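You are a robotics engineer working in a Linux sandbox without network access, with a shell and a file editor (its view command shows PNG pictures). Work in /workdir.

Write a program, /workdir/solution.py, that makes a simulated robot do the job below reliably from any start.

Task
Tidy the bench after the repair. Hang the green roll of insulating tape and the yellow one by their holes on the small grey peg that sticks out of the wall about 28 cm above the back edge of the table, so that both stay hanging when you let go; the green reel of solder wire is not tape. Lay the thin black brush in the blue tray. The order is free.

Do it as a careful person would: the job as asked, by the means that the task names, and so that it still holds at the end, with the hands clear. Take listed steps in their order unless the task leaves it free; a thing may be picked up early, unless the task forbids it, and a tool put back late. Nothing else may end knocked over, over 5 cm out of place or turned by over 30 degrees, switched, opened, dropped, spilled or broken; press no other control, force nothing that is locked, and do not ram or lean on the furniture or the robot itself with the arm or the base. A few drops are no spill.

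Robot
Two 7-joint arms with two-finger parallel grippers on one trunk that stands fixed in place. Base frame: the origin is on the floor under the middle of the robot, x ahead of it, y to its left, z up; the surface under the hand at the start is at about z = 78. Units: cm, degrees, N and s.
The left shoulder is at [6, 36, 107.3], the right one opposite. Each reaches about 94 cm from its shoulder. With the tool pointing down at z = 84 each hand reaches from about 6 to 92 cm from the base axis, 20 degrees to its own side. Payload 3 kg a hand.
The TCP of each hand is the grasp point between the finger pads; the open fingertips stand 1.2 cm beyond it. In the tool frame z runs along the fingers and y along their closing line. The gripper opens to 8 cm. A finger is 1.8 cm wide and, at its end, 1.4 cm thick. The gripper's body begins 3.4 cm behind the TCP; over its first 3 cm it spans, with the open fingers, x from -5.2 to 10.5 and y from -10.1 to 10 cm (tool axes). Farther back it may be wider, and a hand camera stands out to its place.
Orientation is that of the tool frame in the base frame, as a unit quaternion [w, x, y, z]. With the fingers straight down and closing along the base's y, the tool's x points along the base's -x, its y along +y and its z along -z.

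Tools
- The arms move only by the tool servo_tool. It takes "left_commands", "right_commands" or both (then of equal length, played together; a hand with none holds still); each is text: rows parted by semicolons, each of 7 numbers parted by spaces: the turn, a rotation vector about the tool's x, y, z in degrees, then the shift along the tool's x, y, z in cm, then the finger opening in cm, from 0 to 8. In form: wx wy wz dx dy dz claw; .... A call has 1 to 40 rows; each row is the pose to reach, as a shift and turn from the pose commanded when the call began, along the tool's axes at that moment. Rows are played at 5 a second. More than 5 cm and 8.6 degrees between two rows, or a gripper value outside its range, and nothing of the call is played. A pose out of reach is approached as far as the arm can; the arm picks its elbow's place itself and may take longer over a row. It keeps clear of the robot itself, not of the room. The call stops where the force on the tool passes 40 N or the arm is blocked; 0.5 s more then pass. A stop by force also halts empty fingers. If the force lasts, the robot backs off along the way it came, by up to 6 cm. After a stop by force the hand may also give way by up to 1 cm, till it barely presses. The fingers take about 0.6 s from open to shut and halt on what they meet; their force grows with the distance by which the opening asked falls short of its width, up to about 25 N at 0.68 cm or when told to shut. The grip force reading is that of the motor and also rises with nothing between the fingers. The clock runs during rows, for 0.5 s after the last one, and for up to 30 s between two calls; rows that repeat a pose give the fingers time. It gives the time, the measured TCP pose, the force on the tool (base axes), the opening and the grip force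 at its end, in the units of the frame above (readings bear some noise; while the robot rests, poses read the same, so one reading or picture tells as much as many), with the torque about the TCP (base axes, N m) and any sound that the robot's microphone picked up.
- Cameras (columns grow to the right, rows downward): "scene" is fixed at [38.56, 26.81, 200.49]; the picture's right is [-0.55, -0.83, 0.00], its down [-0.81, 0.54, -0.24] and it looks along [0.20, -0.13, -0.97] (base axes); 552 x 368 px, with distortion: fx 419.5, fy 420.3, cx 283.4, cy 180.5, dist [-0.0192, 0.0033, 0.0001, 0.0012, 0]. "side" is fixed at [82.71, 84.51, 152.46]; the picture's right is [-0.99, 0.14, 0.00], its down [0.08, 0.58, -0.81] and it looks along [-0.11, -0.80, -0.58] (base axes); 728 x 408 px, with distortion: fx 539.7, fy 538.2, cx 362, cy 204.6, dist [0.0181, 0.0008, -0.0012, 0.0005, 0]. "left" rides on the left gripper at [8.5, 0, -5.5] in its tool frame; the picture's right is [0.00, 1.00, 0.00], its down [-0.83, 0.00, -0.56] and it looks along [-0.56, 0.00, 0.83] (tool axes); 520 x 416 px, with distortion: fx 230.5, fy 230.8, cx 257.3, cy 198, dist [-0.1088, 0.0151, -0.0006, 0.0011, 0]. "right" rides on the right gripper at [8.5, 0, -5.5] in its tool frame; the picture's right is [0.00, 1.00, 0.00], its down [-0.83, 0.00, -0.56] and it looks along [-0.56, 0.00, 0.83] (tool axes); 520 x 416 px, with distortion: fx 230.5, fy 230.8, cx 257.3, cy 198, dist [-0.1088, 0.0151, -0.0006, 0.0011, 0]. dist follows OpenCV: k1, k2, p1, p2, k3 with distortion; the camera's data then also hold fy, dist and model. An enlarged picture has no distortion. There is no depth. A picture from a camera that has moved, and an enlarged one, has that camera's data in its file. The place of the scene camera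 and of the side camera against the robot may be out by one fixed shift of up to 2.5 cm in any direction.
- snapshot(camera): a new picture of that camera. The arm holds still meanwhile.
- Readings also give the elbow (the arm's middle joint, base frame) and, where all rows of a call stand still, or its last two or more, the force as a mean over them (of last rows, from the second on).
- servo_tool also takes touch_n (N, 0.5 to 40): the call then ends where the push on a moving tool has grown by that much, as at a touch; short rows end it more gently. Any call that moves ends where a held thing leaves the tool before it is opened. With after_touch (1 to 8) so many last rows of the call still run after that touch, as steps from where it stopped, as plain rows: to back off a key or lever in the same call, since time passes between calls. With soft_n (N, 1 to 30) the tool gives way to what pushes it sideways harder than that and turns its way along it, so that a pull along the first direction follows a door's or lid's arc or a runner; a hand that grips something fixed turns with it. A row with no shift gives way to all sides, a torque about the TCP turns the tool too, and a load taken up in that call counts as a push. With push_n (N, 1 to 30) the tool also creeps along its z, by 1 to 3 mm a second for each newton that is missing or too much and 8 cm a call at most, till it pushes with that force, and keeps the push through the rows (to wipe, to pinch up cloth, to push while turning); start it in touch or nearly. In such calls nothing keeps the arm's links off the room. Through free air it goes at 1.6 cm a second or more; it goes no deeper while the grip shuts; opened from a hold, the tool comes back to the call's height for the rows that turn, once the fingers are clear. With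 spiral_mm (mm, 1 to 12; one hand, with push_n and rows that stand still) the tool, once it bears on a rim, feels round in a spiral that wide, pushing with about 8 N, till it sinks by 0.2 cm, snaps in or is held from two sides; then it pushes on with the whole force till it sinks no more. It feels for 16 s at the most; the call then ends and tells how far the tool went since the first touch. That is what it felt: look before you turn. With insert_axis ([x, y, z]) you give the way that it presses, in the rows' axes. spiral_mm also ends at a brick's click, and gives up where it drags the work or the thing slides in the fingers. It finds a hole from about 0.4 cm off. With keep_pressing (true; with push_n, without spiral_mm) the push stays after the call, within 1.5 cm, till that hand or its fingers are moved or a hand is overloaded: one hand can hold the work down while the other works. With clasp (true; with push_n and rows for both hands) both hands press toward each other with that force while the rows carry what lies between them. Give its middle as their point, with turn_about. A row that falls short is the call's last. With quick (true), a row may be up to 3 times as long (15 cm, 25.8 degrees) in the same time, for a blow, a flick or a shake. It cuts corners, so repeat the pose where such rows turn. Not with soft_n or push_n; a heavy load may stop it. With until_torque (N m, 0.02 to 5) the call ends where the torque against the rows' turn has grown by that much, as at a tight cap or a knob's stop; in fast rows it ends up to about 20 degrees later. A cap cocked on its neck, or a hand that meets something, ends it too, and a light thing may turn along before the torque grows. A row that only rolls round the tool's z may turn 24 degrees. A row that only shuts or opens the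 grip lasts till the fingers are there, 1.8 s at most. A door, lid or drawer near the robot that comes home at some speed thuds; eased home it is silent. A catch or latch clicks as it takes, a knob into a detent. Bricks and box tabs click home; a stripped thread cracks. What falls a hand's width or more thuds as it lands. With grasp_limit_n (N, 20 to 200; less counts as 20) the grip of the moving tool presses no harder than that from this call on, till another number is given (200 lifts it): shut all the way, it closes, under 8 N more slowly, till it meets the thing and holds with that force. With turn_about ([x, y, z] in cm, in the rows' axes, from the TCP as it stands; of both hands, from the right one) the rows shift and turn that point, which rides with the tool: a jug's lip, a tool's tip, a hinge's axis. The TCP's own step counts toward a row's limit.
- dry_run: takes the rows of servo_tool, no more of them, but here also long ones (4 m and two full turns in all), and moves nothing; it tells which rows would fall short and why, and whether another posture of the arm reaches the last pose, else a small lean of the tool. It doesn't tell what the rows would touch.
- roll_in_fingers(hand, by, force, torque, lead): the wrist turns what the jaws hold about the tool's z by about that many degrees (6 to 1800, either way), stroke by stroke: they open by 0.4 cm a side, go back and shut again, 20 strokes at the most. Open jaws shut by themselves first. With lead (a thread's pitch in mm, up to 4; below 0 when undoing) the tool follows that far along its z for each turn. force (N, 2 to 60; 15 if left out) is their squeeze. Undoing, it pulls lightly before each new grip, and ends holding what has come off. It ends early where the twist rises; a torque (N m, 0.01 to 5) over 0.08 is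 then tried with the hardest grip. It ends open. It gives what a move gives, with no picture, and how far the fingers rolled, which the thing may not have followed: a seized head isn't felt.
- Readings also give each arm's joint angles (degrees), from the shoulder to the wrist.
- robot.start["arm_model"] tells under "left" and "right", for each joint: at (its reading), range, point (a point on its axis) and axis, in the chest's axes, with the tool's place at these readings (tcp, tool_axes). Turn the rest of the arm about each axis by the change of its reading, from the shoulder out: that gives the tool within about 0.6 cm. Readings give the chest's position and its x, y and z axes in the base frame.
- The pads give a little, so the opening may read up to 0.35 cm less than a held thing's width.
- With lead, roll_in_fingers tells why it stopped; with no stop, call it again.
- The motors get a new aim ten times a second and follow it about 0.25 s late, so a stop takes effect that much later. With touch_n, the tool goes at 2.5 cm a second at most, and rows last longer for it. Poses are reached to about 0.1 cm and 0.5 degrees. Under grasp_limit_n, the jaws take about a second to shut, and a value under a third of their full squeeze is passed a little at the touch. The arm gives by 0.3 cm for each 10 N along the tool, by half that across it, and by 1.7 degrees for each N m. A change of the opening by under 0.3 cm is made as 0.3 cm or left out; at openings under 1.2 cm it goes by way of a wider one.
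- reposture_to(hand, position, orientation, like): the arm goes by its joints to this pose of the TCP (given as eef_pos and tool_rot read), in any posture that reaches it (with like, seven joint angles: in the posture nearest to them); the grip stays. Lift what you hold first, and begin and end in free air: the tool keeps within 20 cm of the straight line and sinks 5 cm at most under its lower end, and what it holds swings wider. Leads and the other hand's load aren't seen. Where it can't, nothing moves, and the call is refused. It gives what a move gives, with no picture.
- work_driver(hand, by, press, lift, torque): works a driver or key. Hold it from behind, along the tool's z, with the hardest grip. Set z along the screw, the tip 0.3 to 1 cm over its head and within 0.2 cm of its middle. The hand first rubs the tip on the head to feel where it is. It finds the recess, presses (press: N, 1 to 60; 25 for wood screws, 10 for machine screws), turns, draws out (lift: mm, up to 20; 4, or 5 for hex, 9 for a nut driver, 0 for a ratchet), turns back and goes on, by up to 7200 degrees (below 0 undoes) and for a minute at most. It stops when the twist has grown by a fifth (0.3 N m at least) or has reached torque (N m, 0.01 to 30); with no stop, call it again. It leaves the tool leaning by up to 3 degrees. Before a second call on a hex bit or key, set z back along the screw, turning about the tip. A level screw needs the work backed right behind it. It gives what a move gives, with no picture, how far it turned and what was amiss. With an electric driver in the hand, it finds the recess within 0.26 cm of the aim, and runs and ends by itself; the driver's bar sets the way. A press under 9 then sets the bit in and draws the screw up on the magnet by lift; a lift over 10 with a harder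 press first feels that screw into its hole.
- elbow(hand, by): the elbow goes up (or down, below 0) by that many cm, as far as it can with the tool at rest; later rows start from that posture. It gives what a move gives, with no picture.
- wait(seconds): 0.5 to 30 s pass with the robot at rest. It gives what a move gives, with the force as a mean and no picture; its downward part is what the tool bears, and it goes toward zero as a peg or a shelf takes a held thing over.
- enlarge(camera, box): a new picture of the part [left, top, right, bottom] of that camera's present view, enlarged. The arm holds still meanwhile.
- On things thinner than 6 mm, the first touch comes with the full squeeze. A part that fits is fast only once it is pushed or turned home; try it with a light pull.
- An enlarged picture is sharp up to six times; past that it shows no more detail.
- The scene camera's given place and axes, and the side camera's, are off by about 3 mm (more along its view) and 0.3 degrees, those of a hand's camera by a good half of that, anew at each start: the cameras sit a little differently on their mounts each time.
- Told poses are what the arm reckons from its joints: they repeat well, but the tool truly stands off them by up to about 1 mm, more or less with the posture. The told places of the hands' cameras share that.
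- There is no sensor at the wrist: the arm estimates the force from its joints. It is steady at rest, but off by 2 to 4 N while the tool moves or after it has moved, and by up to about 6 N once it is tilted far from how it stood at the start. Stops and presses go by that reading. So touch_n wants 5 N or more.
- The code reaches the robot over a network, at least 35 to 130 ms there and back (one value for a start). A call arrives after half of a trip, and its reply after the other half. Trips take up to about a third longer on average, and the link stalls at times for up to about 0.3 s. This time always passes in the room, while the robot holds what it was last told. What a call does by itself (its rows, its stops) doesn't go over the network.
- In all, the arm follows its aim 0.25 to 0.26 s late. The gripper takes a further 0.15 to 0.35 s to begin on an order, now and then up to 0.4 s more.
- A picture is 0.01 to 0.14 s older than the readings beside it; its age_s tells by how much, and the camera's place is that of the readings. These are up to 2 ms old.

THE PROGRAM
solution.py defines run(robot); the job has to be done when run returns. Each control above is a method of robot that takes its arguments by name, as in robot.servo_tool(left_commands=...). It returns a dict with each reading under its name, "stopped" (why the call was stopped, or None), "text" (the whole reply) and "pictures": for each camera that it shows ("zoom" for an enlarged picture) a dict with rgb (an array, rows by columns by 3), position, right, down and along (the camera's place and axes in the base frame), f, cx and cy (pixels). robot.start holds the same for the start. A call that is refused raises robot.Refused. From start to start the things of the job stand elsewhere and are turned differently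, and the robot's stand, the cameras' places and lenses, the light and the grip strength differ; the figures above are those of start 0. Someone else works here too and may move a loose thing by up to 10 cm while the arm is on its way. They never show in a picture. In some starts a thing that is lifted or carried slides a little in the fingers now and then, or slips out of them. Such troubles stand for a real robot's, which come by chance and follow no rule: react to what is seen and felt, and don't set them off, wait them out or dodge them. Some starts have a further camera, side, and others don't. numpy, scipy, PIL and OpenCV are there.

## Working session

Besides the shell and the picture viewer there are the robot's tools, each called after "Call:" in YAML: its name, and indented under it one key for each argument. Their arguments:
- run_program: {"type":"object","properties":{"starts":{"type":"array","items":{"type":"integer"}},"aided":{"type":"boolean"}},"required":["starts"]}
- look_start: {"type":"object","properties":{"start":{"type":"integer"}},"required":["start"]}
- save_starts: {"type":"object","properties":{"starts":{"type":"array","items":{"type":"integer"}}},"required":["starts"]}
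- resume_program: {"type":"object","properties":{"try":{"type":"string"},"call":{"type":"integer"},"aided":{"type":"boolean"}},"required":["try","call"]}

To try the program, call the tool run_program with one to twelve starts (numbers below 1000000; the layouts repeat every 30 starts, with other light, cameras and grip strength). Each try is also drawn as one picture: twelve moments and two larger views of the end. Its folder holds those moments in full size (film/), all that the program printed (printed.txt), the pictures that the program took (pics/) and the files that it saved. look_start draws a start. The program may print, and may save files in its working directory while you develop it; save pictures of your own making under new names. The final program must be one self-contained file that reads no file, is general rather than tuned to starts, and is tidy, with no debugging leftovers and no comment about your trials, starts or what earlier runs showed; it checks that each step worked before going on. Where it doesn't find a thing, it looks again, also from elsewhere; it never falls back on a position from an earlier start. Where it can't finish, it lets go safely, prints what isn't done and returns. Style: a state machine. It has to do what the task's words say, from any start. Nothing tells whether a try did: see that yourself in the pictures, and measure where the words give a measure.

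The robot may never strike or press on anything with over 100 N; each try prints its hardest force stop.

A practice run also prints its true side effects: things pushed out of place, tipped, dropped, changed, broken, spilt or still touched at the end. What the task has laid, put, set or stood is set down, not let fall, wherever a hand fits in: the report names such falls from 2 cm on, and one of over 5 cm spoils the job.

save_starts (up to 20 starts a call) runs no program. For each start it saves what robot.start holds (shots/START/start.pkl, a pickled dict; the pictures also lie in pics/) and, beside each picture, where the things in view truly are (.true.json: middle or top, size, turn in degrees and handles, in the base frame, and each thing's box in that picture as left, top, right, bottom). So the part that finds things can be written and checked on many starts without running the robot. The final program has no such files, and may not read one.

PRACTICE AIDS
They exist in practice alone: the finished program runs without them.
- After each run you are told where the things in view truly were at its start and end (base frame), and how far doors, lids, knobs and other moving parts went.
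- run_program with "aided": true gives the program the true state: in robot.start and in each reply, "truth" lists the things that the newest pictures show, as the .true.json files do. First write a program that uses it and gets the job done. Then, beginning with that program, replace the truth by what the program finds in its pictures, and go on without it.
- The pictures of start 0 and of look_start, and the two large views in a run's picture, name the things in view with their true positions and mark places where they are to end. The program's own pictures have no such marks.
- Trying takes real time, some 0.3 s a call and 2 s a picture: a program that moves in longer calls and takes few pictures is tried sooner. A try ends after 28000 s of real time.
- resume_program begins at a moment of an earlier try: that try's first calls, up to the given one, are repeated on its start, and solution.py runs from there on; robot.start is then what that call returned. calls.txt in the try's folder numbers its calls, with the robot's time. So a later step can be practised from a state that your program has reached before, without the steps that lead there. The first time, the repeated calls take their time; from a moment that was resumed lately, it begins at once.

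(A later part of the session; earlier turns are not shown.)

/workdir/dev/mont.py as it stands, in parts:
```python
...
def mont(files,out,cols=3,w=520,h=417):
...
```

Call:
run_program:
  starts: [4,9,10,11,12,13,14,15,16,17,18,19]
  aided: true

```text
start 4: the program ran to its end; ended at 113 s after 96 calls; force stops 0; side effects: none; picture: runs/006_start4/film.png
truly, at the start (base frame, cm): insulating tape middle [74.5, 26.5, 78.9], turned -90.0 degrees; tape peg top [101.0, 35.0, 106.5], turned -90.0 degrees; insulating tape middle [66.5, 26.0, 78.9], turned -90.0 degrees; anti-static brush middle [21.1, 12.3, 78.7], turned 83.0 degrees; parts tray top [32.0, -27.0, 78.3], turned 0.0 degrees; heating plate dial middle [48.6, 37.3, 81.1], turned to 0.0 degrees (shut 0.0, open 270.0); heating plate middle [56.0, 43.5, 81.5], turned -90.0 degrees; cell tester slider middle [52.3, 29.4, 80.7], slid to -0.0 (shut 0.0, open 0.4); yellow and red screwdriver middle [58.8, 0.7, 80.8], turned -75.0 degrees; remote number six key middle [54.9, -2.7, 79.7], slid to -0.0 (shut 0.0, open 0.1); remote number nine key middle [53.8, -2.8, 79.7], slid to -0.0 (shut 0.0, open 0.1); remote last key middle [52.7, -3.0, 79.7], slid to -0.0 (shut 0.0, open 0.1); remote channel down key middle [58.5, -2.2, 79.7], slid to -0.0 (shut 0.0, open 0.1); remote number five key middle [54.7, -1.1, 79.7], slid to -0.0 (shut 0.0, open 0.1); remote number eight key middle [53.6, -1.2, 79.7], slid to -0.0 (shut 0.0, open 0.1); remote number zero key middle [52.5, -1.4, 79.7], slid to -0.0 (shut 0.0, open 0.1)
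truly, at the end (base frame, cm): insulating tape middle [102.3, 35.0, 104.7], turned 83.0 degrees; tape peg top [101.0, 35.0, 106.5], turned -90.0 degrees; insulating tape middle [100.0, 35.0, 104.9], turned 75.0 degrees; anti-static brush middle [37.9, -27.0, 79.1], turned 90.0 degrees; parts tray top [32.0, -27.0, 78.3], turned 0.0 degrees; parts tray middle [32.0, -27.0, 80.0], turned 0.0 degrees; spare phone battery middle [32.0, -32.0, 78.6], turned 2.0 degrees; black circuit board middle [32.0, -20.0, 78.5], turned 5.0 degrees; charger start key middle [47.3, -36.3, 79.7], slid to -0.0 (shut 0.0, open 0.2); spare phone battery middle [50.0, -24.4, 78.2], turned -88.0 degrees; battery charger middle [53.5, -33.5, 79.9], turned -90.0 degrees; heating plate middle [56.0, 43.5, 81.5], turned -90.0 degrees; mobile phone middle [49.7, -12.6, 78.4], turned 2.0 degrees; ultrasonic bath lid middle [57.6, 75.0, 90.1], turned to -0.0 degrees (shut 0.0, open 105.0); glue spreader middle [56.8, -16.1, 78.6], turned -88.0 degrees; heating plate dial middle [48.6, 37.3, 81.1], turned to 0.0 degrees (shut 0.0, open 270.0)
truly, parts that move: heating plate dial turns from 0 (shut) to 270 (open) degrees: 0 at the start, 0 to 0 on the way, 0 at the end; cell tester slider slides from 0 (shut) to 4 (open) mm: -0 at the start, -0 to -0 on the way, -0 at the end; remote number six key slides from 0 (shut) to 1 (open) mm: -0 at the start, -0 to -0 on the way, -0 at the end; remote number nine key slides from 0 (shut) to 1 (open) mm: -0 at the start, -0 to -0 on the way, -0 at the end; remote last key slides from 0 (shut) to 1 (open) mm: -0 at the start, -0 to -0 on the way, -0 at the end; remote channel down key slides from 0 (shut) to 1 (open) mm: -0 at the start, -0 to -0 on the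 way, -0 at the end; remote number five key slides from 0 (shut) to 1 (open) mm: -0 at the start, -0 to -0 on the way, -0 at the end; remote number eight key slides from 0 (shut) to 1 (open) mm: -0 at the start, -0 to -0 on the way, -0 at the end

start 9: the program ran to its end; ended at 107 s after 96 calls; force stops 0; side effects: none; picture: runs/006_start9/film.png
truly, at the start (base frame, cm): insulating tape middle [74.5, 21.5, 78.9], turned -90.0 degrees; tape peg top [101.0, 30.0, 106.5], turned -90.0 degrees; insulating tape middle [66.5, 21.0, 78.9], turned -90.0 degrees; anti-static brush middle [32.8, 7.1, 78.7], turned -23.0 degrees; parts tray top [32.0, -32.0, 78.3], turned 0.0 degrees; heating plate middle [56.0, 38.5, 81.5], turned -90.0 degrees; yellow and red screwdriver middle [58.8, -4.3, 80.8], turned -75.0 degrees; heating plate dial middle [48.6, 32.3, 81.1], turned to 0.0 degrees (shut 0.0, open 270.0); cell tester slider middle [52.3, 24.4, 80.7], slid to -0.0 (shut 0.0, open 0.4); remote channel down key middle [58.5, -7.2, 79.7], slid to -0.0 (shut 0.0, open 0.1); remote text key middle [57.3, -7.4, 79.7], slid to -0.0 (shut 0.0, open 0.1); remote number three key middle [56.0, -7.6, 79.7], slid to -0.0 (shut 0.0, open 0.1); remote number six key middle [54.9, -7.7, 79.7], slid to -0.0 (shut 0.0, open 0.1); remote exit key middle [61.5, -7.2, 79.7], slid to -0.0 (shut 0.0, open 0.1); remote mute key middle [57.1, -5.8, 79.7], slid to -0.0 (shut 0.0, open 0.1); remote number two key middle [55.9, -6.0, 79.7], slid to -0.0 (shut 0.0, open 0.1)
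truly, at the end (base frame, cm): insulating tape middle [102.5, 30.0, 104.7], turned 82.0 degrees; tape peg top [101.0, 30.0, 106.5], turned -90.0 degrees; insulating tape middle [100.3, 30.0, 104.9], turned 73.0 degrees; anti-static brush middle [38.0, -31.9, 79.1], turned -90.0 degrees; parts tray top [32.0, -32.0, 78.3], turned 0.0 degrees; parts tray middle [32.0, -32.0, 80.0], turned 0.0 degrees; spare phone battery middle [32.0, -37.0, 78.6], turned 2.0 degrees; black circuit board middle [32.0, -25.0, 78.5], turned 5.0 degrees; charger start key middle [47.3, -41.3, 79.7], slid to -0.0 (shut 0.0, open 0.2); ultrasonic bath lid middle [57.6, 70.0, 90.1], turned to -0.0 degrees (shut 0.0, open 105.0); spare phone battery middle [50.0, -29.4, 78.2], turned -88.0 degrees; battery charger middle [53.5, -38.5, 79.9], turned -90.0 degrees; mobile phone middle [49.7, -17.6, 78.4], turned 2.0 degrees; heating plate middle [56.0, 38.5, 81.5], turned -90.0 degrees; glue spreader middle [56.8, -21.1, 78.6], turned -88.0 degrees; press crank middle [81.5, 54.9, 90.2], turned to 0.0 degrees (shut 0.0, open 1440.0)
truly, parts that move: heating plate dial turns from 0 (shut) to 270 (open) degrees: 0 at the start, 0 to 0 on the way, 0 at the end; cell tester slider slides from 0 (shut) to 4 (open) mm: -0 at the start, -0 to -0 on the way, -0 at the end; remote channel down key slides from 0 (shut) to 1 (open) mm: -0 at the start, -0 to -0 on the way, -0 at the end; remote text key slides from 0 (shut) to 1 (open) mm: -0 at the start, -0 to -0 on the way, -0 at the end; remote number three key slides from 0 (shut) to 1 (open) mm: -0 at the start, -0 to -0 on the way, -0 at the end; remote number six key slides from 0 (shut) to 1 (open) mm: -0 at the start, -0 to -0 on the way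, -0 at the end; remote exit key slides from 0 (shut) to 1 (open) mm: -0 at the start, -0 to -0 on the way, -0 at the end; remote mute key slides from 0 (shut) to 1 (open) mm: -0 at the start, -0 to -0 on the way, -0 at the end

start 10: the program ran to its end; ended at 111 s after 96 calls; force stops 0; side effects: none; picture: runs/006_start10/film.png
truly, at the start (base frame, cm): insulating tape middle [74.2, 19.7, 78.9], turned 89.0 degrees; tape peg top [101.0, 25.0, 106.5], turned -90.0 degrees; insulating tape middle [66.5, 16.0, 78.9], turned -90.0 degrees; anti-static brush middle [30.3, -2.9, 78.7], turned -41.0 degrees; parts tray top [32.0, -37.0, 78.3], turned 0.0 degrees; yellow and red screwdriver middle [58.8, -9.3, 80.8], turned -75.0 degrees; remote number zero key middle [52.5, -11.4, 79.7], slid to -0.0 (shut 0.0, open 0.1); remote number eight key middle [53.6, -11.2, 79.7], slid to -0.0 (shut 0.0, open 0.1); remote list key middle [52.3, -9.8, 79.7], slid to -0.0 (shut 0.0, open 0.1); remote last key middle [52.7, -13.0, 79.7], slid to -0.0 (shut 0.0, open 0.1); remote number seven key middle [53.4, -9.7, 79.7], slid to -0.0 (shut 0.0, open 0.1); remote number nine key middle [53.8, -12.8, 79.7], slid to -0.0 (shut 0.0, open 0.1); remote number five key middle [54.7, -11.1, 79.7], slid to -0.0 (shut 0.0, open 0.1); remote number four key middle [54.6, -9.5, 79.7], slid to -0.0 (shut 0.0, open 0.1); remote number six key middle [54.9, -12.7, 79.7], slid to -0.0 (shut 0.0, open 0.1); remote number two key middle [55.9, -11.0, 79.7], slid to -0.0 (shut 0.0, open 0.1)
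truly, at the end (base frame, cm): insulating tape middle [102.5, 25.0, 104.7], turned -177.0 degrees; tape peg top [101.0, 25.0, 106.5], turned -90.0 degrees; insulating tape middle [100.3, 25.0, 104.9], turned 78.0 degrees; anti-static brush middle [37.8, -36.9, 79.1], turned -90.0 degrees; parts tray top [32.0, -37.0, 78.3], turned 0.0 degrees; ultrasonic bath lid middle [57.6, 65.0, 90.1], turned to -0.0 degrees (shut 0.0, open 105.0); parts tray middle [32.0, -37.0, 80.0], turned 0.0 degrees; spare phone battery middle [32.0, -42.0, 78.6], turned 2.0 degrees; black circuit board middle [32.0, -30.0, 78.5], turned 5.0 degrees; charger start key middle [47.3, -46.3, 79.7], slid to -0.0 (shut 0.0, open 0.2); spare phone battery middle [50.0, -34.4, 78.2], turned -88.0 degrees; battery charger middle [53.5, -43.5, 79.9], turned -90.0 degrees; mobile phone middle [49.7, -22.6, 78.4], turned 2.0 degrees; press crank middle [81.5, 49.9, 90.2], turned to 0.0 degrees (shut 0.0, open 1440.0); ultrasonic bath middle [58.0, 65.0, 83.8], turned -90.0 degrees; glue spreader middle [56.8, -26.1, 78.6], turned -88.0 degrees
truly, parts that move: remote number zero key slides from 0 (shut) to 1 (open) mm: -0 at the start, -0 to -0 on the way, -0 at the end; remote number eight key slides from 0 (shut) to 1 (open) mm: -0 at the start, -0 to -0 on the way, -0 at the end; remote list key slides from 0 (shut) to 1 (open) mm: -0 at the start, -0 to -0 on the way, -0 at the end; remote last key slides from 0 (shut) to 1 (open) mm: -0 at the start, -0 to -0 on the way, -0 at the end; remote number seven key slides from 0 (shut) to 1 (open) mm: -0 at the start, -0 to -0 on the way, -0 at the end; remote number nine key slides from 0 (shut) to 1 (open) mm: -0 at the start, -0 to -0 on the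 way, -0 at the end; remote number five key slides from 0 (shut) to 1 (open) mm: -0 at the start, -0 to -0 on the way, -0 at the end; remote number four key slides from 0 (shut) to 1 (open) mm: -0 at the start, -0 to -0 on the way, -0 at the end

start 11: the program ran to its end; ended at 107 s after 96 calls; force stops 0; side effects: none; picture: runs/006_start11/film.png
truly, at the start (base frame, cm): insulating tape middle [74.3, 18.3, 78.9], turned -173.0 degrees; tape peg top [101.0, 25.0, 106.5], turned -90.0 degrees; insulating tape middle [66.5, 16.0, 78.9], turned -90.0 degrees; anti-static brush middle [36.2, -1.9, 78.7], turned 107.0 degrees; parts tray top [32.0, -37.0, 78.3], turned 0.0 degrees; heating plate dial middle [48.6, 27.3, 81.1], turned to 0.0 degrees (shut 0.0, open 270.0); heating plate middle [56.0, 33.5, 81.5], turned -90.0 degrees; cell tester slider middle [52.3, 19.3, 80.7], slid to -0.0 (shut 0.0, open 0.4); cell tester middle [50.5, 16.5, 79.4], turned -90.0 degrees; triple-a cell middle [57.8, 16.5, 78.9], turned -90.0 degrees; triple-a cell middle [59.5, 16.5, 78.9], turned -90.0 degrees; triple-a cell middle [61.2, 16.5, 78.9], turned -90.0 degrees; cell dish middle [59.5, 16.5, 78.7], turned -90.0 degrees; yellow and red screwdriver middle [58.8, -9.3, 80.8], turned -75.0 degrees; remote play key middle [64.2, -11.9, 79.7], slid to -0.0 (shut 0.0, open 0.1); remote right arrow key middle [62.8, -11.4, 79.7], slid to -0.0 (shut 0.0, open 0.1)
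truly, at the end (base frame, cm): insulating tape middle [102.4, 24.9, 104.7], turned -89.0 degrees; tape peg top [101.0, 25.0, 106.5], turned -90.0 degrees; insulating tape middle [100.2, 25.0, 104.9], turned 77.0 degrees; anti-static brush middle [38.1, -36.9, 79.1], turned 91.0 degrees; parts tray top [32.0, -37.0, 78.3], turned 0.0 degrees; parts tray middle [32.0, -37.0, 80.0], turned 0.0 degrees; spare phone battery middle [32.0, -42.0, 78.6], turned 2.0 degrees; black circuit board middle [32.0, -30.0, 78.5], turned 5.0 degrees; charger start key middle [47.3, -46.3, 79.7], slid to -0.0 (shut 0.0, open 0.2); spare phone battery middle [50.0, -34.4, 78.2], turned -88.0 degrees; battery charger middle [53.5, -43.5, 79.9], turned -90.0 degrees; mobile phone middle [49.7, -22.6, 78.4], turned 2.0 degrees; press crank middle [81.5, 49.9, 90.2], turned to 0.0 degrees (shut 0.0, open 1440.0); ultrasonic bath middle [58.0, 65.0, 83.8], turned -90.0 degrees; glue spreader middle [56.8, -26.1, 78.6], turned -88.0 degrees; heating plate middle [56.0, 33.5, 81.5], turned -90.0 degrees
truly, parts that move: heating plate dial turns from 0 (shut) to 270 (open) degrees: 0 at the start, 0 to 0 on the way, 0 at the end; cell tester slider slides from 0 (shut) to 4 (open) mm: -0 at the start, -0 to -0 on the way, -0 at the end; remote play key slides from 0 (shut) to 1 (open) mm: -0 at the start, -0 to -0 on the way, -0 at the end; remote right arrow key slides from 0 (shut) to 1 (open) mm: -0 at the start, -0 to -0 on the way, -0 at the end; remote last key slides from 0 (shut) to 1 (open) mm: -0 at the start, -0 to -0 on the way, -0 at the end; remote number nine key slides from 0 (shut) to 1 (open) mm: -0 at the start, -0 to -0 on the way, -0 at the end; spray bottle trigger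 turns from 0 (shut) to 20 (open) degrees: -0 at the start, -0 to -0 on the way, -0 at the end; press crank turns from 0 (shut) to 1440 (open) degrees: 0 at the start, 0 to 0 on the way, 0 at the end

start 12: the program ran to its end; ended at 143 s after 143 calls; force stops 0; side effects: none; picture: runs/006_start12/film.png
truly, at the start (base frame, cm): insulating tape middle [74.5, 16.5, 78.9], turned -90.0 degrees; tape peg top [101.0, 25.0, 106.5], turned -90.0 degrees; insulating tape middle [66.5, 16.0, 78.9], turned -90.0 degrees; anti-static brush middle [24.2, 3.2, 78.7], turned 117.0 degrees; parts tray top [32.0, -37.0, 78.3], turned 0.0 degrees; heating plate middle [56.0, 33.5, 81.5], turned -90.0 degrees
truly, at the end (base frame, cm): insulating tape middle [102.3, 25.0, 104.7], turned 73.0 degrees; tape peg top [101.0, 25.0, 106.5], turned -90.0 degrees; insulating tape middle [100.3, 25.0, 104.9], turned 69.0 degrees; anti-static brush middle [37.9, -37.0, 79.1], turned 90.0 degrees; parts tray top [32.0, -37.0, 78.3], turned 0.0 degrees; ultrasonic bath lid middle [57.6, 65.0, 90.1], turned to -0.0 degrees (shut 0.0, open 105.0); parts tray middle [32.0, -37.0, 80.0], turned 0.0 degrees; spare phone battery middle [32.0, -42.0, 78.6], turned 2.0 degrees; black circuit board middle [32.0, -30.0, 78.5], turned 5.0 degrees; charger start key middle [47.3, -46.3, 79.7], slid to -0.0 (shut 0.0, open 0.2); spare phone battery middle [50.0, -34.4, 78.2], turned -88.0 degrees; battery charger middle [53.5, -43.5, 79.9], turned -90.0 degrees; mobile phone middle [49.7, -22.6, 78.4], turned 2.0 degrees; press crank middle [81.5, 49.9, 90.2], turned to 0.0 degrees (shut 0.0, open 1440.0); glue spreader middle [56.8, -26.1, 78.6], turned -88.0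 degrees; ultrasonic bath middle [58.0, 65.0, 83.8], turned -90.0 degrees
truly, parts that move: remote last key slides from 0 (shut) to 1 (open) mm: -0 at the start, -0 to -0 on the way, -0 at the end; remote number nine key slides from 0 (shut) to 1 (open) mm: -0 at the start, -0 to -0 on the way, -0 at the end; remote number zero key slides from 0 (shut) to 1 (open) mm: -0 at the start, -0 to -0 on the way, -0 at the end; remote number six key slides from 0 (shut) to 1 (open) mm: -0 at the start, -0 to -0 on the way, -0 at the end; remote number eight key slides from 0 (shut) to 1 (open) mm: -0 at the start, -0 to -0 on the way, -0 at the end; remote list key slides from 0 (shut) to 1 (open) mm: -0 at the start, -0 to -0 on the way, -0 at the end; spray bottle trigger turns from 0 (shut) to 20 (open) degrees: -0 at the start, -0 to -0 on the way, -0 at the end; press crank turns from 0 (shut) to 1440 (open) degrees: 0 at the start, 0 to 0 on the way, 0 at the end

start 13: the program ran to its end; ended at 125 s after 118 calls; force stops 0; side effects: none; picture: runs/006_start13/film.png
truly, at the start (base frame, cm): insulating tape middle [74.9, 18.2, 78.9], turned 10.0 degrees; tape peg top [101.0, 25.0, 106.5], turned -90.0 degrees; insulating tape middle [66.5, 16.0, 78.9], turned -90.0 degrees; anti-static brush middle [28.1, -6.2, 78.7], turned -68.0 degrees; parts tray top [32.0, -37.0, 78.3], turned 0.0 degrees; heating plate dial middle [48.6, 27.3, 81.1], turned to 0.0 degrees (shut 0.0, open 270.0); cell tester slider middle [52.3, 19.3, 80.7], slid to -0.0 (shut 0.0, open 0.4); heating plate middle [56.0, 33.5, 81.5], turned -90.0 degrees; yellow and red screwdriver middle [58.8, -9.3, 80.8], turned -75.0 degrees; cell tester middle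 [50.5, 16.5, 79.4], turned -90.0 degrees
truly, at the end (base frame, cm): insulating tape middle [102.5, 24.9, 104.7], turned 92.0 degrees; tape peg top [101.0, 25.0, 106.5], turned -90.0 degrees; insulating tape middle [100.4, 25.0, 104.9], turned 80.0 degrees; anti-static brush middle [37.8, -37.0, 79.1], turned -90.0 degrees; parts tray top [32.0, -37.0, 78.3], turned 0.0 degrees; ultrasonic bath lid middle [57.6, 65.0, 90.1], turned to -0.0 degrees (shut 0.0, open 105.0); parts tray middle [32.0, -37.0, 80.0], turned 0.0 degrees; spare phone battery middle [32.0, -42.0, 78.6], turned 2.0 degrees; black circuit board middle [32.0, -30.0, 78.5], turned 5.0 degrees; charger start key middle [47.3, -46.3, 79.7], slid to -0.0 (shut 0.0, open 0.2); spare phone battery middle [50.0, -34.4, 78.2], turned -88.0 degrees; battery charger middle [53.5, -43.5, 79.9], turned -90.0 degrees; mobile phone middle [49.7, -22.6, 78.4], turned 2.0 degrees; ultrasonic bath middle [58.0, 65.0, 83.8], turned -90.0 degrees; press crank middle [81.5, 49.9, 90.2], turned to 0.0 degrees (shut 0.0, open 1440.0); glue spreader middle [56.8, -26.1, 78.6], turned -88.0 degrees
truly, parts that move: heating plate dial turns from 0 (shut) to 270 (open) degrees: 0 at the start, 0 to 0 on the way, 0 at the end; cell tester slider slides from 0 (shut) to 4 (open) mm: -0 at the start, -0 to -0 on the way, -0 at the end; remote last key slides from 0 (shut) to 1 (open) mm: -0 at the start, -0 to -0 on the way, -0 at the end; remote number nine key slides from 0 (shut) to 1 (open) mm: -0 at the start, -0 to -0 on the way, -0 at the end; remote number zero key slides from 0 (shut) to 1 (open) mm: -0 at the start, -0 to -0 on the way, -0 at the end; remote number six key slides from 0 (shut) to 1 (open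) mm: -0 at the start, -0 to -0 on the way, -0 at the end; remote number eight key slides from 0 (shut) to 1 (open) mm: -0 at the start, -0 to -0 on the way, -0 at the end; remote list key slides from 0 (shut) to 1 (open) mm: -0 at the start, -0 to -0 on the way, -0 at the end

start 14: the program ran to its end; ended at 109 s after 96 calls; force stops 0; side effects: none; picture: runs/006_start14/film.png
truly, at the start (base frame, cm): insulating tape middle [74.8, 25.2, 78.9], turned 14.0 degrees; tape peg top [101.0, 35.0, 106.5], turned -90.0 degrees; insulating tape middle [66.5, 26.0, 78.9], turned -90.0 degrees; anti-static brush middle [34.7, 13.8, 78.7], turned 85.0 degrees; parts tray top [32.0, -27.0, 78.3], turned 0.0 degrees; yellow and red screwdriver middle [58.8, 0.7, 80.8], turned -75.0 degrees; remote number three key middle [56.0, -2.6, 79.7], slid to -0.0 (shut 0.0, open 0.1); remote number six key middle [54.9, -2.7, 79.7], slid to -0.0 (shut 0.0, open 0.1); remote number two key middle [55.9, -1.0, 79.7], slid to -0.0 (shut 0.0, open 0.1); remote number five key middle [54.7, -1.1, 79.7], slid to -0.0 (shut 0.0, open 0.1); remote number nine key middle [53.8, -2.8, 79.7], slid to -0.0 (shut 0.0, open 0.1); remote text key middle [57.3, -2.4, 79.7], slid to -0.0 (shut 0.0, open 0.1); remote number eight key middle [53.6, -1.2, 79.7], slid to -0.0 (shut 0.0, open 0.1); remote mute key middle [57.1, -0.8, 79.7], slid to -0.0 (shut 0.0, open 0.1); remote last key middle [52.7, -3.0, 79.7], slid to -0.0 (shut 0.0, open 0.1); remote number one key middle [55.7, 0.6, 79.7], slid to -0.0 (shut 0.0, open 0.1)
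truly, at the end (base frame, cm): insulating tape middle [102.5, 35.0, 104.7], turned 92.0 degrees; tape peg top [101.0, 35.0, 106.5], turned -90.0 degrees; insulating tape middle [100.4, 35.0, 104.9], turned 71.0 degrees; anti-static brush middle [38.2, -26.9, 79.1], turned 90.0 degrees; parts tray top [32.0, -27.0, 78.3], turned 0.0 degrees; parts tray middle [32.0, -27.0, 80.0], turned 0.0 degrees; spare phone battery middle [32.0, -32.0, 78.6], turned 2.0 degrees; black circuit board middle [32.0, -20.0, 78.5], turned 5.0 degrees; charger start key middle [47.3, -36.3, 79.7], slid to -0.0 (shut 0.0, open 0.2); spare phone battery middle [50.0, -24.4, 78.2], turned -88.0 degrees; battery charger middle [53.5, -33.5, 79.9], turned -90.0 degrees; heating plate middle [56.0, 43.5, 81.5], turned -90.0 degrees; mobile phone middle [49.7, -12.6, 78.4], turned 2.0 degrees; ultrasonic bath lid middle [57.6, 75.0, 90.1], turned to -0.0 degrees (shut 0.0, open 105.0); glue spreader middle [56.8, -16.1, 78.6], turned -88.0 degrees; heating plate dial middle [48.6, 37.3, 81.1], turned to 0.0 degrees (shut 0.0, open 270.0)
truly, parts that move: remote number three key slides from 0 (shut) to 1 (open) mm: -0 at the start, -0 to -0 on the way, -0 at the end; remote number six key slides from 0 (shut) to 1 (open) mm: -0 at the start, -0 to -0 on the way, -0 at the end; remote number two key slides from 0 (shut) to 1 (open) mm: -0 at the start, -0 to -0 on the way, -0 at the end; remote number five key slides from 0 (shut) to 1 (open) mm: -0 at the start, -0 to -0 on the way, -0 at the end; remote number nine key slides from 0 (shut) to 1 (open) mm: -0 at the start, -0 to -0 on the way, -0 at the end; remote text key slides from 0 (shut) to 1 (open) mm: -0 at the start, -0 to -0 on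 the way, -0 at the end; remote number eight key slides from 0 (shut) to 1 (open) mm: -0 at the start, -0 to -0 on the way, -0 at the end; remote mute key slides from 0 (shut) to 1 (open) mm: -0 at the start, -0 to -0 on the way, -0 at the end

start 15: the program ran to its end; ended at 122 s after 121 calls; force stops 0; side effects: none; picture: runs/006_start15/film.png
truly, at the start (base frame, cm): insulating tape middle [74.5, 16.5, 78.9], turned -90.0 degrees; tape peg top [101.0, 25.0, 106.5], turned -90.0 degrees; insulating tape middle [66.5, 16.0, 78.9], turned -90.0 degrees; anti-static brush middle [33.0, -11.6, 78.7], turned 31.0 degrees; parts tray top [32.0, -37.0, 78.3], turned 0.0 degrees; heating plate middle [56.0, 33.5, 81.5], turned -90.0 degrees; heating plate dial middle [48.6, 27.3, 81.1], turned to 0.0 degrees (shut 0.0, open 270.0); remote last key middle [52.7, -13.0, 79.7], slid to -0.0 (shut 0.0, open 0.1); remote number nine key middle [53.8, -12.8, 79.7], slid to -0.0 (shut 0.0, open 0.1); remote number zero key middle [52.5, -11.4, 79.7], slid to -0.0 (shut 0.0, open 0.1); yellow and red screwdriver middle [58.8, -9.3, 80.8], turned -75.0 degrees; remote number six key middle [54.9, -12.7, 79.7], slid to -0.0 (shut 0.0, open 0.1); remote number eight key middle [53.6, -11.2, 79.7], slid to -0.0 (shut 0.0, open 0.1); remote number five key middle [54.7, -11.1, 79.7], slid to -0.0 (shut 0.0, open 0.1); remote list key middle [52.3, -9.8, 79.7], slid to -0.0 (shut 0.0, open 0.1); remote number seven key middle [53.4, -9.6, 79.7], slid to -0.0 (shut 0.0, open 0.1)
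truly, at the end (base frame, cm): insulating tape middle [102.9, 25.0, 104.7], turned 82.0 degrees; tape peg top [101.0, 25.0, 106.5], turned -90.0 degrees; insulating tape middle [100.8, 25.0, 104.9], turned 69.0 degrees; anti-static brush middle [37.9, -36.9, 79.1], turned 90.0 degrees; parts tray top [32.0, -37.0, 78.3], turned 0.0 degrees; ultrasonic bath lid middle [57.6, 65.0, 90.1], turned to -0.0 degrees (shut 0.0, open 105.0); parts tray middle [32.0, -37.0, 80.0], turned 0.0 degrees; spare phone battery middle [32.0, -42.0, 78.6], turned 2.0 degrees; black circuit board middle [32.0, -30.0, 78.5], turned 5.0 degrees; charger start key middle [47.3, -46.3, 79.7], slid to -0.0 (shut 0.0, open 0.2); spare phone battery middle [50.0, -34.4, 78.2], turned -88.0 degrees; battery charger middle [53.5, -43.5, 79.9], turned -90.0 degrees; mobile phone middle [49.7, -22.6, 78.4], turned 2.0 degrees; press crank middle [81.5, 49.9, 90.2], turned to 0.0 degrees (shut 0.0, open 1440.0); ultrasonic bath middle [58.0, 65.0, 83.8], turned -90.0 degrees; glue spreader middle [56.8, -26.1, 78.6], turned -88.0 degrees
truly, parts that move: heating plate dial turns from 0 (shut) to 270 (open) degrees: 0 at the start, 0 to 0 on the way, 0 at the end; remote last key slides from 0 (shut) to 1 (open) mm: -0 at the start, -0 to -0 on the way, -0 at the end; remote number nine key slides from 0 (shut) to 1 (open) mm: -0 at the start, -0 to -0 on the way, -0 at the end; remote number zero key slides from 0 (shut) to 1 (open) mm: -0 at the start, -0 to -0 on the way, -0 at the end; remote number six key slides from 0 (shut) to 1 (open) mm: -0 at the start, -0 to -0 on the way, -0 at the end; remote number eight key slides from 0 (shut) to 1 (open) mm: -0 at the start, -0 to -0 on the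 way, -0 at the end; remote number five key slides from 0 (shut) to 1 (open) mm: -0 at the start, -0 to -0 on the way, -0 at the end; remote list key slides from 0 (shut) to 1 (open) mm: -0 at the start, -0 to -0 on the way, -0 at the end

start 16: the program ran to its end; ended at 105 s after 96 calls; force stops 0; side effects: none; picture: runs/006_start16/film.png
truly, at the start (base frame, cm): insulating tape middle [74.5, 16.5, 78.9], turned -90.0 degrees; tape peg top [101.0, 25.0, 106.5], turned -90.0 degrees; insulating tape middle [66.5, 16.0, 78.9], turned -90.0 degrees; anti-static brush middle [35.2, 0.8, 78.7], turned -133.0 degrees; parts tray top [32.0, -37.0, 78.3], turned 0.0 degrees; heating plate middle [56.0, 33.5, 81.5], turned -90.0 degrees; spray bottle trigger middle [92.5, 40.7, 100.5], turned to -0.0 degrees (shut 0.0, open 20.0); heating plate dial middle [48.6, 27.3, 81.1], turned to 0.0 degrees (shut 0.0, open 270.0); glue spreader middle [56.8, -26.1, 78.6], turned -88.0 degrees; yellow and red screwdriver middle [58.8, -9.3, 80.8], turned -75.0 degrees; brown leather phone sleeve middle [66.6, -24.5, 78.2], turned -102.0 degrees; press crank middle [81.5, 49.9, 90.2], turned to 0.0 degrees (shut 0.0, open 1440.0); cell tester slider middle [52.3, 19.4, 80.7], slid to -0.0 (shut 0.0, open 0.4); remote exit key middle [61.5, -12.2, 79.7], slid to -0.0 (shut 0.0, open 0.1); remote play key middle [64.2, -11.8, 79.7], slid to -0.0 (shut 0.0, open 0.1); screen glue pot middle [66.5, -35.5, 78.6], turned -90.0 degrees
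truly, at the end (base frame, cm): insulating tape middle [103.1, 25.0, 104.6], turned 83.0 degrees; tape peg top [101.0, 25.0, 106.5], turned -90.0 degrees; insulating tape middle [100.9, 25.0, 104.9], turned 75.0 degrees; anti-static brush middle [37.8, -36.9, 79.1], turned -90.0 degrees; parts tray top [32.0, -37.0, 78.3], turned 0.0 degrees; ultrasonic bath lid middle [57.6, 65.0, 90.1], turned to -0.0 degrees (shut 0.0, open 105.0); parts tray middle [32.0, -37.0, 80.0], turned 0.0 degrees; spare phone battery middle [32.0, -42.0, 78.6], turned 2.0 degrees; black circuit board middle [32.0, -30.0, 78.5], turned 5.0 degrees; charger start key middle [47.3, -46.3, 79.7], slid to -0.0 (shut 0.0, open 0.2); spare phone battery middle [50.0, -34.4, 78.2], turned -88.0 degrees; battery charger middle [53.5, -43.5, 79.9], turned -90.0 degrees; mobile phone middle [49.7, -22.6, 78.4], turned 2.0 degrees; glue spreader middle [56.8, -26.1, 78.6], turned -88.0 degrees; press crank middle [81.5, 49.9, 90.2], turned to 0.0 degrees (shut 0.0, open 1440.0); ultrasonic bath middle [58.0, 65.0, 83.8], turned -90.0 degrees
truly, parts that move: spray bottle trigger turns from 0 (shut) to 20 (open) degrees: -0 at the start, -0 to -0 on the way, -0 at the end; heating plate dial turns from 0 (shut) to 270 (open) degrees: 0 at the start, 0 to 0 on the way, 0 at the end; press crank turns from 0 (shut) to 1440 (open) degrees: 0 at the start, 0 to 0 on the way, 0 at the end; cell tester slider slides from 0 (shut) to 4 (open) mm: -0 at the start, -0 to -0 on the way, -0 at the end; remote exit key slides from 0 (shut) to 1 (open) mm: -0 at the start, -0 to -0 on the way, -0 at the end; remote play key slides from 0 (shut) to 1 (open) mm: -0 at the start, -0 to -0 on the way, -0 at the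 end; remote last key slides from 0 (shut) to 1 (open) mm: -0 at the start, -0 to -0 on the way, -0 at the end; remote number nine key slides from 0 (shut) to 1 (open) mm: -0 at the start, -0 to -0 on the way, -0 at the end

start 17: the program ran to its end; ended at 108 s after 96 calls; force stops 0; side effects: none; picture: runs/006_start17/film.png
truly, at the start (base frame, cm): insulating tape middle [74.5, 16.5, 78.9], turned -90.0 degrees; tape peg top [101.0, 25.0, 106.5], turned -90.0 degrees; insulating tape middle [66.5, 16.0, 78.9], turned -90.0 degrees; anti-static brush middle [34.2, -3.8, 78.7], turned -55.0 degrees; parts tray top [32.0, -37.0, 78.3], turned 0.0 degrees; remote last key middle [52.7, -13.0, 79.7], slid to -0.0 (shut 0.0, open 0.1); yellow and red screwdriver middle [58.8, -9.3, 80.8], turned -75.0 degrees; remote number nine key middle [53.8, -12.8, 79.7], slid to -0.0 (shut 0.0, open 0.1); remote number zero key middle [52.5, -11.4, 79.7], slid to -0.0 (shut 0.0, open 0.1); remote number eight key middle [53.6, -11.2, 79.7], slid to -0.0 (shut 0.0, open 0.1); remote number six key middle [54.9, -12.7, 79.7], slid to -0.0 (shut 0.0, open 0.1); remote list key middle [52.3, -9.8, 79.7], slid to -0.0 (shut 0.0, open 0.1); remote number five key middle [54.7, -11.1, 79.7], slid to -0.0 (shut 0.0, open 0.1); remote number three key middle [56.0, -12.6, 79.7], slid to -0.0 (shut 0.0, open 0.1); remote number seven key middle [53.4, -9.7, 79.7], slid to -0.0 (shut 0.0, open 0.1); remote number two key middle [55.9, -11.0, 79.7], slid to -0.0 (shut 0.0, open 0.1)
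truly, at the end (base frame, cm): insulating tape middle [102.4, 25.0, 104.7], turned 10.0 degrees; tape peg top [101.0, 25.0, 106.5], turned -90.0 degrees; insulating tape middle [100.2, 25.0, 104.9], turned 75.0 degrees; anti-static brush middle [37.9, -36.9, 79.1], turned -90.0 degrees; parts tray top [32.0, -37.0, 78.3], turned 0.0 degrees; ultrasonic bath lid middle [57.6, 65.0, 90.1], turned to -0.0 degrees (shut 0.0, open 105.0); parts tray middle [32.0, -37.0, 80.0], turned 0.0 degrees; spare phone battery middle [32.0, -42.0, 78.6], turned 2.0 degrees; black circuit board middle [32.0, -30.0, 78.5], turned 5.0 degrees; charger start key middle [47.3, -46.3, 79.7], slid to -0.0 (shut 0.0, open 0.2); spare phone battery middle [50.0, -34.4, 78.2], turned -88.0 degrees; battery charger middle [53.5, -43.5, 79.9], turned -90.0 degrees; mobile phone middle [49.7, -22.6, 78.4], turned 2.0 degrees; press crank middle [81.5, 49.9, 90.2], turned to 0.0 degrees (shut 0.0, open 1440.0); ultrasonic bath middle [58.0, 65.0, 83.8], turned -90.0 degrees; glue spreader middle [56.8, -26.1, 78.6], turned -88.0 degrees
truly, parts that move: remote last key slides from 0 (shut) to 1 (open) mm: -0 at the start, -0 to -0 on the way, -0 at the end; remote number nine key slides from 0 (shut) to 1 (open) mm: -0 at the start, -0 to -0 on the way, -0 at the end; remote number zero key slides from 0 (shut) to 1 (open) mm: -0 at the start, -0 to -0 on the way, -0 at the end; remote number eight key slides from 0 (shut) to 1 (open) mm: -0 at the start, -0 to -0 on the way, -0 at the end; remote number six key slides from 0 (shut) to 1 (open) mm: -0 at the start, -0 to -0 on the way, -0 at the end; remote list key slides from 0 (shut) to 1 (open) mm: -0 at the start, -0 to -0 on the way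, -0 at the end; remote number five key slides from 0 (shut) to 1 (open) mm: -0 at the start, -0 to -0 on the way, -0 at the end; remote number three key slides from 0 (shut) to 1 (open) mm: -0 at the start, -0 to -0 on the way, -0 at the end

start 18: the program ran to its end; ended at 116 s after 96 calls; force stops 0; side effects: none; picture: runs/006_start18/film.png
truly, at the start (base frame, cm): insulating tape middle [74.8, 19.2, 78.9], turned 168.0 degrees; tape peg top [101.0, 25.0, 106.5], turned -90.0 degrees; insulating tape middle [66.5, 16.0, 78.9], turned -90.0 degrees; anti-static brush middle [33.6, 1.0, 78.7], turned 117.0 degrees; parts tray top [32.0, -37.0, 78.3], turned 0.0 degrees; yellow and red screwdriver middle [58.8, -9.3, 80.8], turned -75.0 degrees; heating plate dial middle [48.6, 27.3, 81.1], turned to 0.0 degrees (shut 0.0, open 270.0); heating plate middle [56.0, 33.5, 81.5], turned -90.0 degrees; remote text key middle [57.2, -12.4, 79.7], slid to -0.0 (shut 0.0, open 0.1); remote channel down key middle [58.5, -12.3, 79.7], slid to -0.0 (shut 0.0, open 0.1); remote number three key middle [56.0, -12.6, 79.7], slid to -0.0 (shut 0.0, open 0.1); remote number six key middle [54.9, -12.7, 79.7], slid to -0.0 (shut 0.0, open 0.1); remote mute key middle [57.1, -10.9, 79.7], slid to -0.0 (shut 0.0, open 0.1); remote exit key middle [61.5, -12.2, 79.7], slid to -0.0 (shut 0.0, open 0.1); remote number nine key middle [53.8, -12.8, 79.7], slid to -0.0 (shut 0.0, open 0.1); remote number two key middle [55.9, -11.0, 79.7], slid to -0.0 (shut 0.0, open 0.1)
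truly, at the end (base frame, cm): insulating tape middle [102.6, 25.0, 104.7], turned -88.0 degrees; tape peg top [101.0, 25.0, 106.5], turned -90.0 degrees; insulating tape middle [100.2, 24.9, 104.9], turned 69.0 degrees; anti-static brush middle [37.9, -36.9, 79.1], turned 90.0 degrees; parts tray top [32.0, -37.0, 78.3], turned 0.0 degrees; ultrasonic bath lid middle [57.6, 65.0, 90.1], turned to -0.0 degrees (shut 0.0, open 105.0); parts tray middle [32.0, -37.0, 80.0], turned 0.0 degrees; spare phone battery middle [32.0, -42.0, 78.6], turned 2.0 degrees; black circuit board middle [32.0, -30.0, 78.5], turned 5.0 degrees; charger start key middle [47.3, -46.3, 79.7], slid to -0.0 (shut 0.0, open 0.2); spare phone battery middle [50.0, -34.4, 78.2], turned -88.0 degrees; battery charger middle [53.5, -43.5, 79.9], turned -90.0 degrees; mobile phone middle [49.7, -22.6, 78.4], turned 2.0 degrees; ultrasonic bath middle [58.0, 65.0, 83.8], turned -90.0 degrees; press crank middle [81.5, 49.9, 90.2], turned to 0.0 degrees (shut 0.0, open 1440.0); glue spreader middle [56.8, -26.1, 78.6], turned -88.0 degrees
truly, parts that move: heating plate dial turns from 0 (shut) to 270 (open) degrees: 0 at the start, 0 to 0 on the way, 0 at the end; remote text key slides from 0 (shut) to 1 (open) mm: -0 at the start, -0 to -0 on the way, -0 at the end; remote channel down key slides from 0 (shut) to 1 (open) mm: -0 at the start, -0 to -0 on the way, -0 at the end; remote number three key slides from 0 (shut) to 1 (open) mm: -0 at the start, -0 to -0 on the way, -0 at the end; remote number six key slides from 0 (shut) to 1 (open) mm: -0 at the start, -0 to -0 on the way, -0 at the end; remote mute key slides from 0 (shut) to 1 (open) mm: -0 at the start, -0 to -0 on the way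, -0 at the end; remote exit key slides from 0 (shut) to 1 (open) mm: -0 at the start, -0 to -0 on the way, -0 at the end; remote number nine key slides from 0 (shut) to 1 (open) mm: -0 at the start, -0 to -0 on the way, -0 at the end

start 19: the program ran to its end; ended at 110 s after 96 calls; force stops 0; side effects: none; picture: runs/006_start19/film.png
truly, at the start (base frame, cm): insulating tape middle [74.5, 16.5, 78.9], turned -90.0 degrees; tape peg top [101.0, 25.0, 106.5], turned -90.0 degrees; insulating tape middle [66.5, 16.0, 78.9], turned -90.0 degrees; anti-static brush middle [38.8, 6.6, 78.7], turned -154.0 degrees; parts tray top [32.0, -37.0, 78.3], turned 0.0 degrees; heating plate middle [56.0, 33.5, 81.5], turned -90.0 degrees; heating plate dial middle [48.6, 27.3, 81.1], turned to 0.0 degrees (shut 0.0, open 270.0); yellow and red screwdriver middle [58.8, -9.3, 80.8], turned -75.0 degrees; cell tester slider middle [52.3, 19.3, 80.7], slid to -0.0 (shut 0.0, open 0.4); remote exit key middle [61.5, -12.2, 79.7], slid to -0.0 (shut 0.0, open 0.1); remote right arrow key middle [62.8, -11.4, 79.7], slid to -0.0 (shut 0.0, open 0.1); remote channel down key middle [58.5, -12.3, 79.7], slid to -0.0 (shut 0.0, open 0.1); remote down arrow key middle [61.6, -10.5, 79.7], slid to -0.0 (shut 0.0, open 0.1); remote ok key middle [62.6, -10.4, 79.7], slid to -0.0 (shut 0.0, open 0.1); remote play key middle [64.2, -11.9, 79.7], slid to -0.0 (shut 0.0, open 0.1); remote text key middle [57.2, -12.4, 79.7], slid to -0.0 (shut 0.0, open 0.1)
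truly, at the end (base frame, cm): insulating tape middle [102.4, 25.0, 104.7], turned 83.0 degrees; tape peg top [101.0, 25.0, 106.5], turned -90.0 degrees; insulating tape middle [100.2, 25.0, 104.9], turned 70.0 degrees; anti-static brush middle [37.9, -37.0, 79.1], turned -90.0 degrees; parts tray top [32.0, -37.0, 78.3], turned 0.0 degrees; ultrasonic bath lid middle [57.6, 65.0, 90.1], turned to -0.0 degrees (shut 0.0, open 105.0); parts tray middle [32.0, -37.0, 80.0], turned 0.0 degrees; spare phone battery middle [32.0, -42.0, 78.6], turned 2.0 degrees; black circuit board middle [32.0, -30.0, 78.5], turned 5.0 degrees; charger start key middle [47.3, -46.3, 79.7], slid to -0.0 (shut 0.0, open 0.2); spare phone battery middle [50.0, -34.4, 78.2], turned -88.0 degrees; battery charger middle [53.5, -43.5, 79.9], turned -90.0 degrees; mobile phone middle [49.7, -22.6, 78.4], turned 2.0 degrees; ultrasonic bath middle [58.0, 65.0, 83.8], turned -90.0 degrees; glue spreader middle [56.8, -26.1, 78.6], turned -88.0 degrees; press crank middle [81.5, 49.9, 90.2], turned to 0.0 degrees (shut 0.0, open 1440.0)
truly, parts that move: heating plate dial turns from 0 (shut) to 270 (open) degrees: 0 at the start, 0 to 0 on the way, 0 at the end; cell tester slider slides from 0 (shut) to 4 (open) mm: -0 at the start, -0 to -0 on the way, -0 at the end; remote exit key slides from 0 (shut) to 1 (open) mm: -0 at the start, -0 to -0 on the way, -0 at the end; remote right arrow key slides from 0 (shut) to 1 (open) mm: -0 at the start, -0 to -0 on the way, -0 at the end; remote channel down key slides from 0 (shut) to 1 (open) mm: -0 at the start, -0 to -0 on the way, -0 at the end; remote down arrow key slides from 0 (shut) to 1 (open) mm: -0 at the start, -0 to -0 on the way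, -0 at the end; remote ok key slides from 0 (shut) to 1 (open) mm: -0 at the start, -0 to -0 on the way, -0 at the end; remote play key slides from 0 (shut) to 1 (open) mm: -0 at the start, -0 to -0 on the way, -0 at the end
```

```bash
cd /workdir; for s in 12 13 15; do echo == $s; grep -B1 -A3 "left the tool" runs/006_start$s/log.txt | cut -c1-150; done; grep -h "truth" runs/006_start1[235]/log.txt | grep -E "78\.[79]\]" | cut -c1-100; du -sh runs; df -h . | tail -1
cat > dev/data.py <<'E'
import pickle,glob,json,cv2,numpy as np
def pics(run):
    """list of (meta, picture dict) of a try"""
    meta=pickle.load(open(run+'/meta.pkl','rb'))
    fs=sorted((f for f in glob.glob(run+'/pics/*.png') if '/000_' not in f),key=lambda f:int(f.split('/')[-1].split('_')[0]))
    assert len(fs)==len(meta),(run,len(fs),len(meta))
    for m,f in zip(meta,fs): m['file']=f
    return meta
def load(f):
    d=json.load(open(f[:-4]+'.json')); d['rgb']=np.ascontiguousarray(cv2.imread(f)[...,::-1]); return d
def tagged(run,tag): return [m for m in pics(run) if m['tag']==tag]
E
python3 - <<'E'
import sys; sys.path.insert(0,'dev')
from data import *; from mont import mont
fs=[]
for s in (4,11,16):
    r=f'runs/006_start{s}'
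    fs+=[tagged(r,t)[0]['file'] for t in ('wall0','peg0','peg1','peg2','peg3')]
mont(fs,'view/m.png',5,330,265)
E
```

```text
== 12
      truth insu[74.1, 13.4, 79.0]/-92/0
  #62 servo l 47.5 [74.01, 13.44, 88.83] w 0.0 [12, 41, 8, 85, -6, 54, 10] F [0.0, 0.8, -1.0] stopped in row 5 (left hand): the held thing left the to
      truth insu[74.1, 13.6, 78.9]/-89/0
  #64 servo l 49.0 [74.03, 13.48, 88.83] w 7.96 [12, 41, 8, 85, -6, 54, 10] F [-0.1, 0.9, -1.1] 
  #65 servo l 51.0 [67.92, 22.0, 103.97] w 7.96 [7, 16, 6, 102, -2, 62, 14] F [1.5, 0.2, -2.5] 
== 13
== 15
      truth insu[74.5, 16.5, 79.0]/-90/0
  #40 servo l 31.2 [74.46, 16.52, 87.28] w 5.01 [11, 42, 6, 87, -5, 51, 7] F [0.8, -0.6, 0.0] stopped in row 5 (left hand): the held thing left the to
      truth insu[74.4, 16.5, 78.9]/-88/0
  #42 servo l 32.6 [74.44, 16.52, 87.27] w 8.0 [11, 42, 6, 87, -5, 51, 7] F [0.8, -0.5, -0.3] 
  #43 servo l 34.5 [67.97, 22.02, 103.89] w 8.0 [8, 16, 5, 102, -2, 62, 14] F [0.6, -1.1, -1.6] 
      truth insu[74.5, 16.5, 78.9]/-90/0 insu[66.5, 16.0, 78.9]/-90/0 anti[24.2, 3.2, 78.7]/117/0 pa
      truth insu[74.1, 13.5, 78.9]/-93/0
      truth insu[74.1, 13.6, 78.9]/-89/0
      truth anti[24.1, 3.2, 78.7]/117/0
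      truth insu[74.9, 18.2, 78.9]/10/0 insu[66.5, 16.0, 78.9]/-90/0 anti[28.1, -6.2, 78.7]/-68/0 pa
      truth insu[73.2, 15.3, 78.9]/-89/0
      truth anti[28.0, -6.3, 78.7]/-68/0
      truth insu[74.5, 16.5, 78.9]/-90/0 insu[66.5, 16.0, 78.9]/-90/0 anti[33.0, -11.6, 78.7]/31/0 p
      truth insu[74.4, 16.5, 78.9]/-88/0
453M	runs
/dev/vda        252G  1.9G   80G   3% /
```

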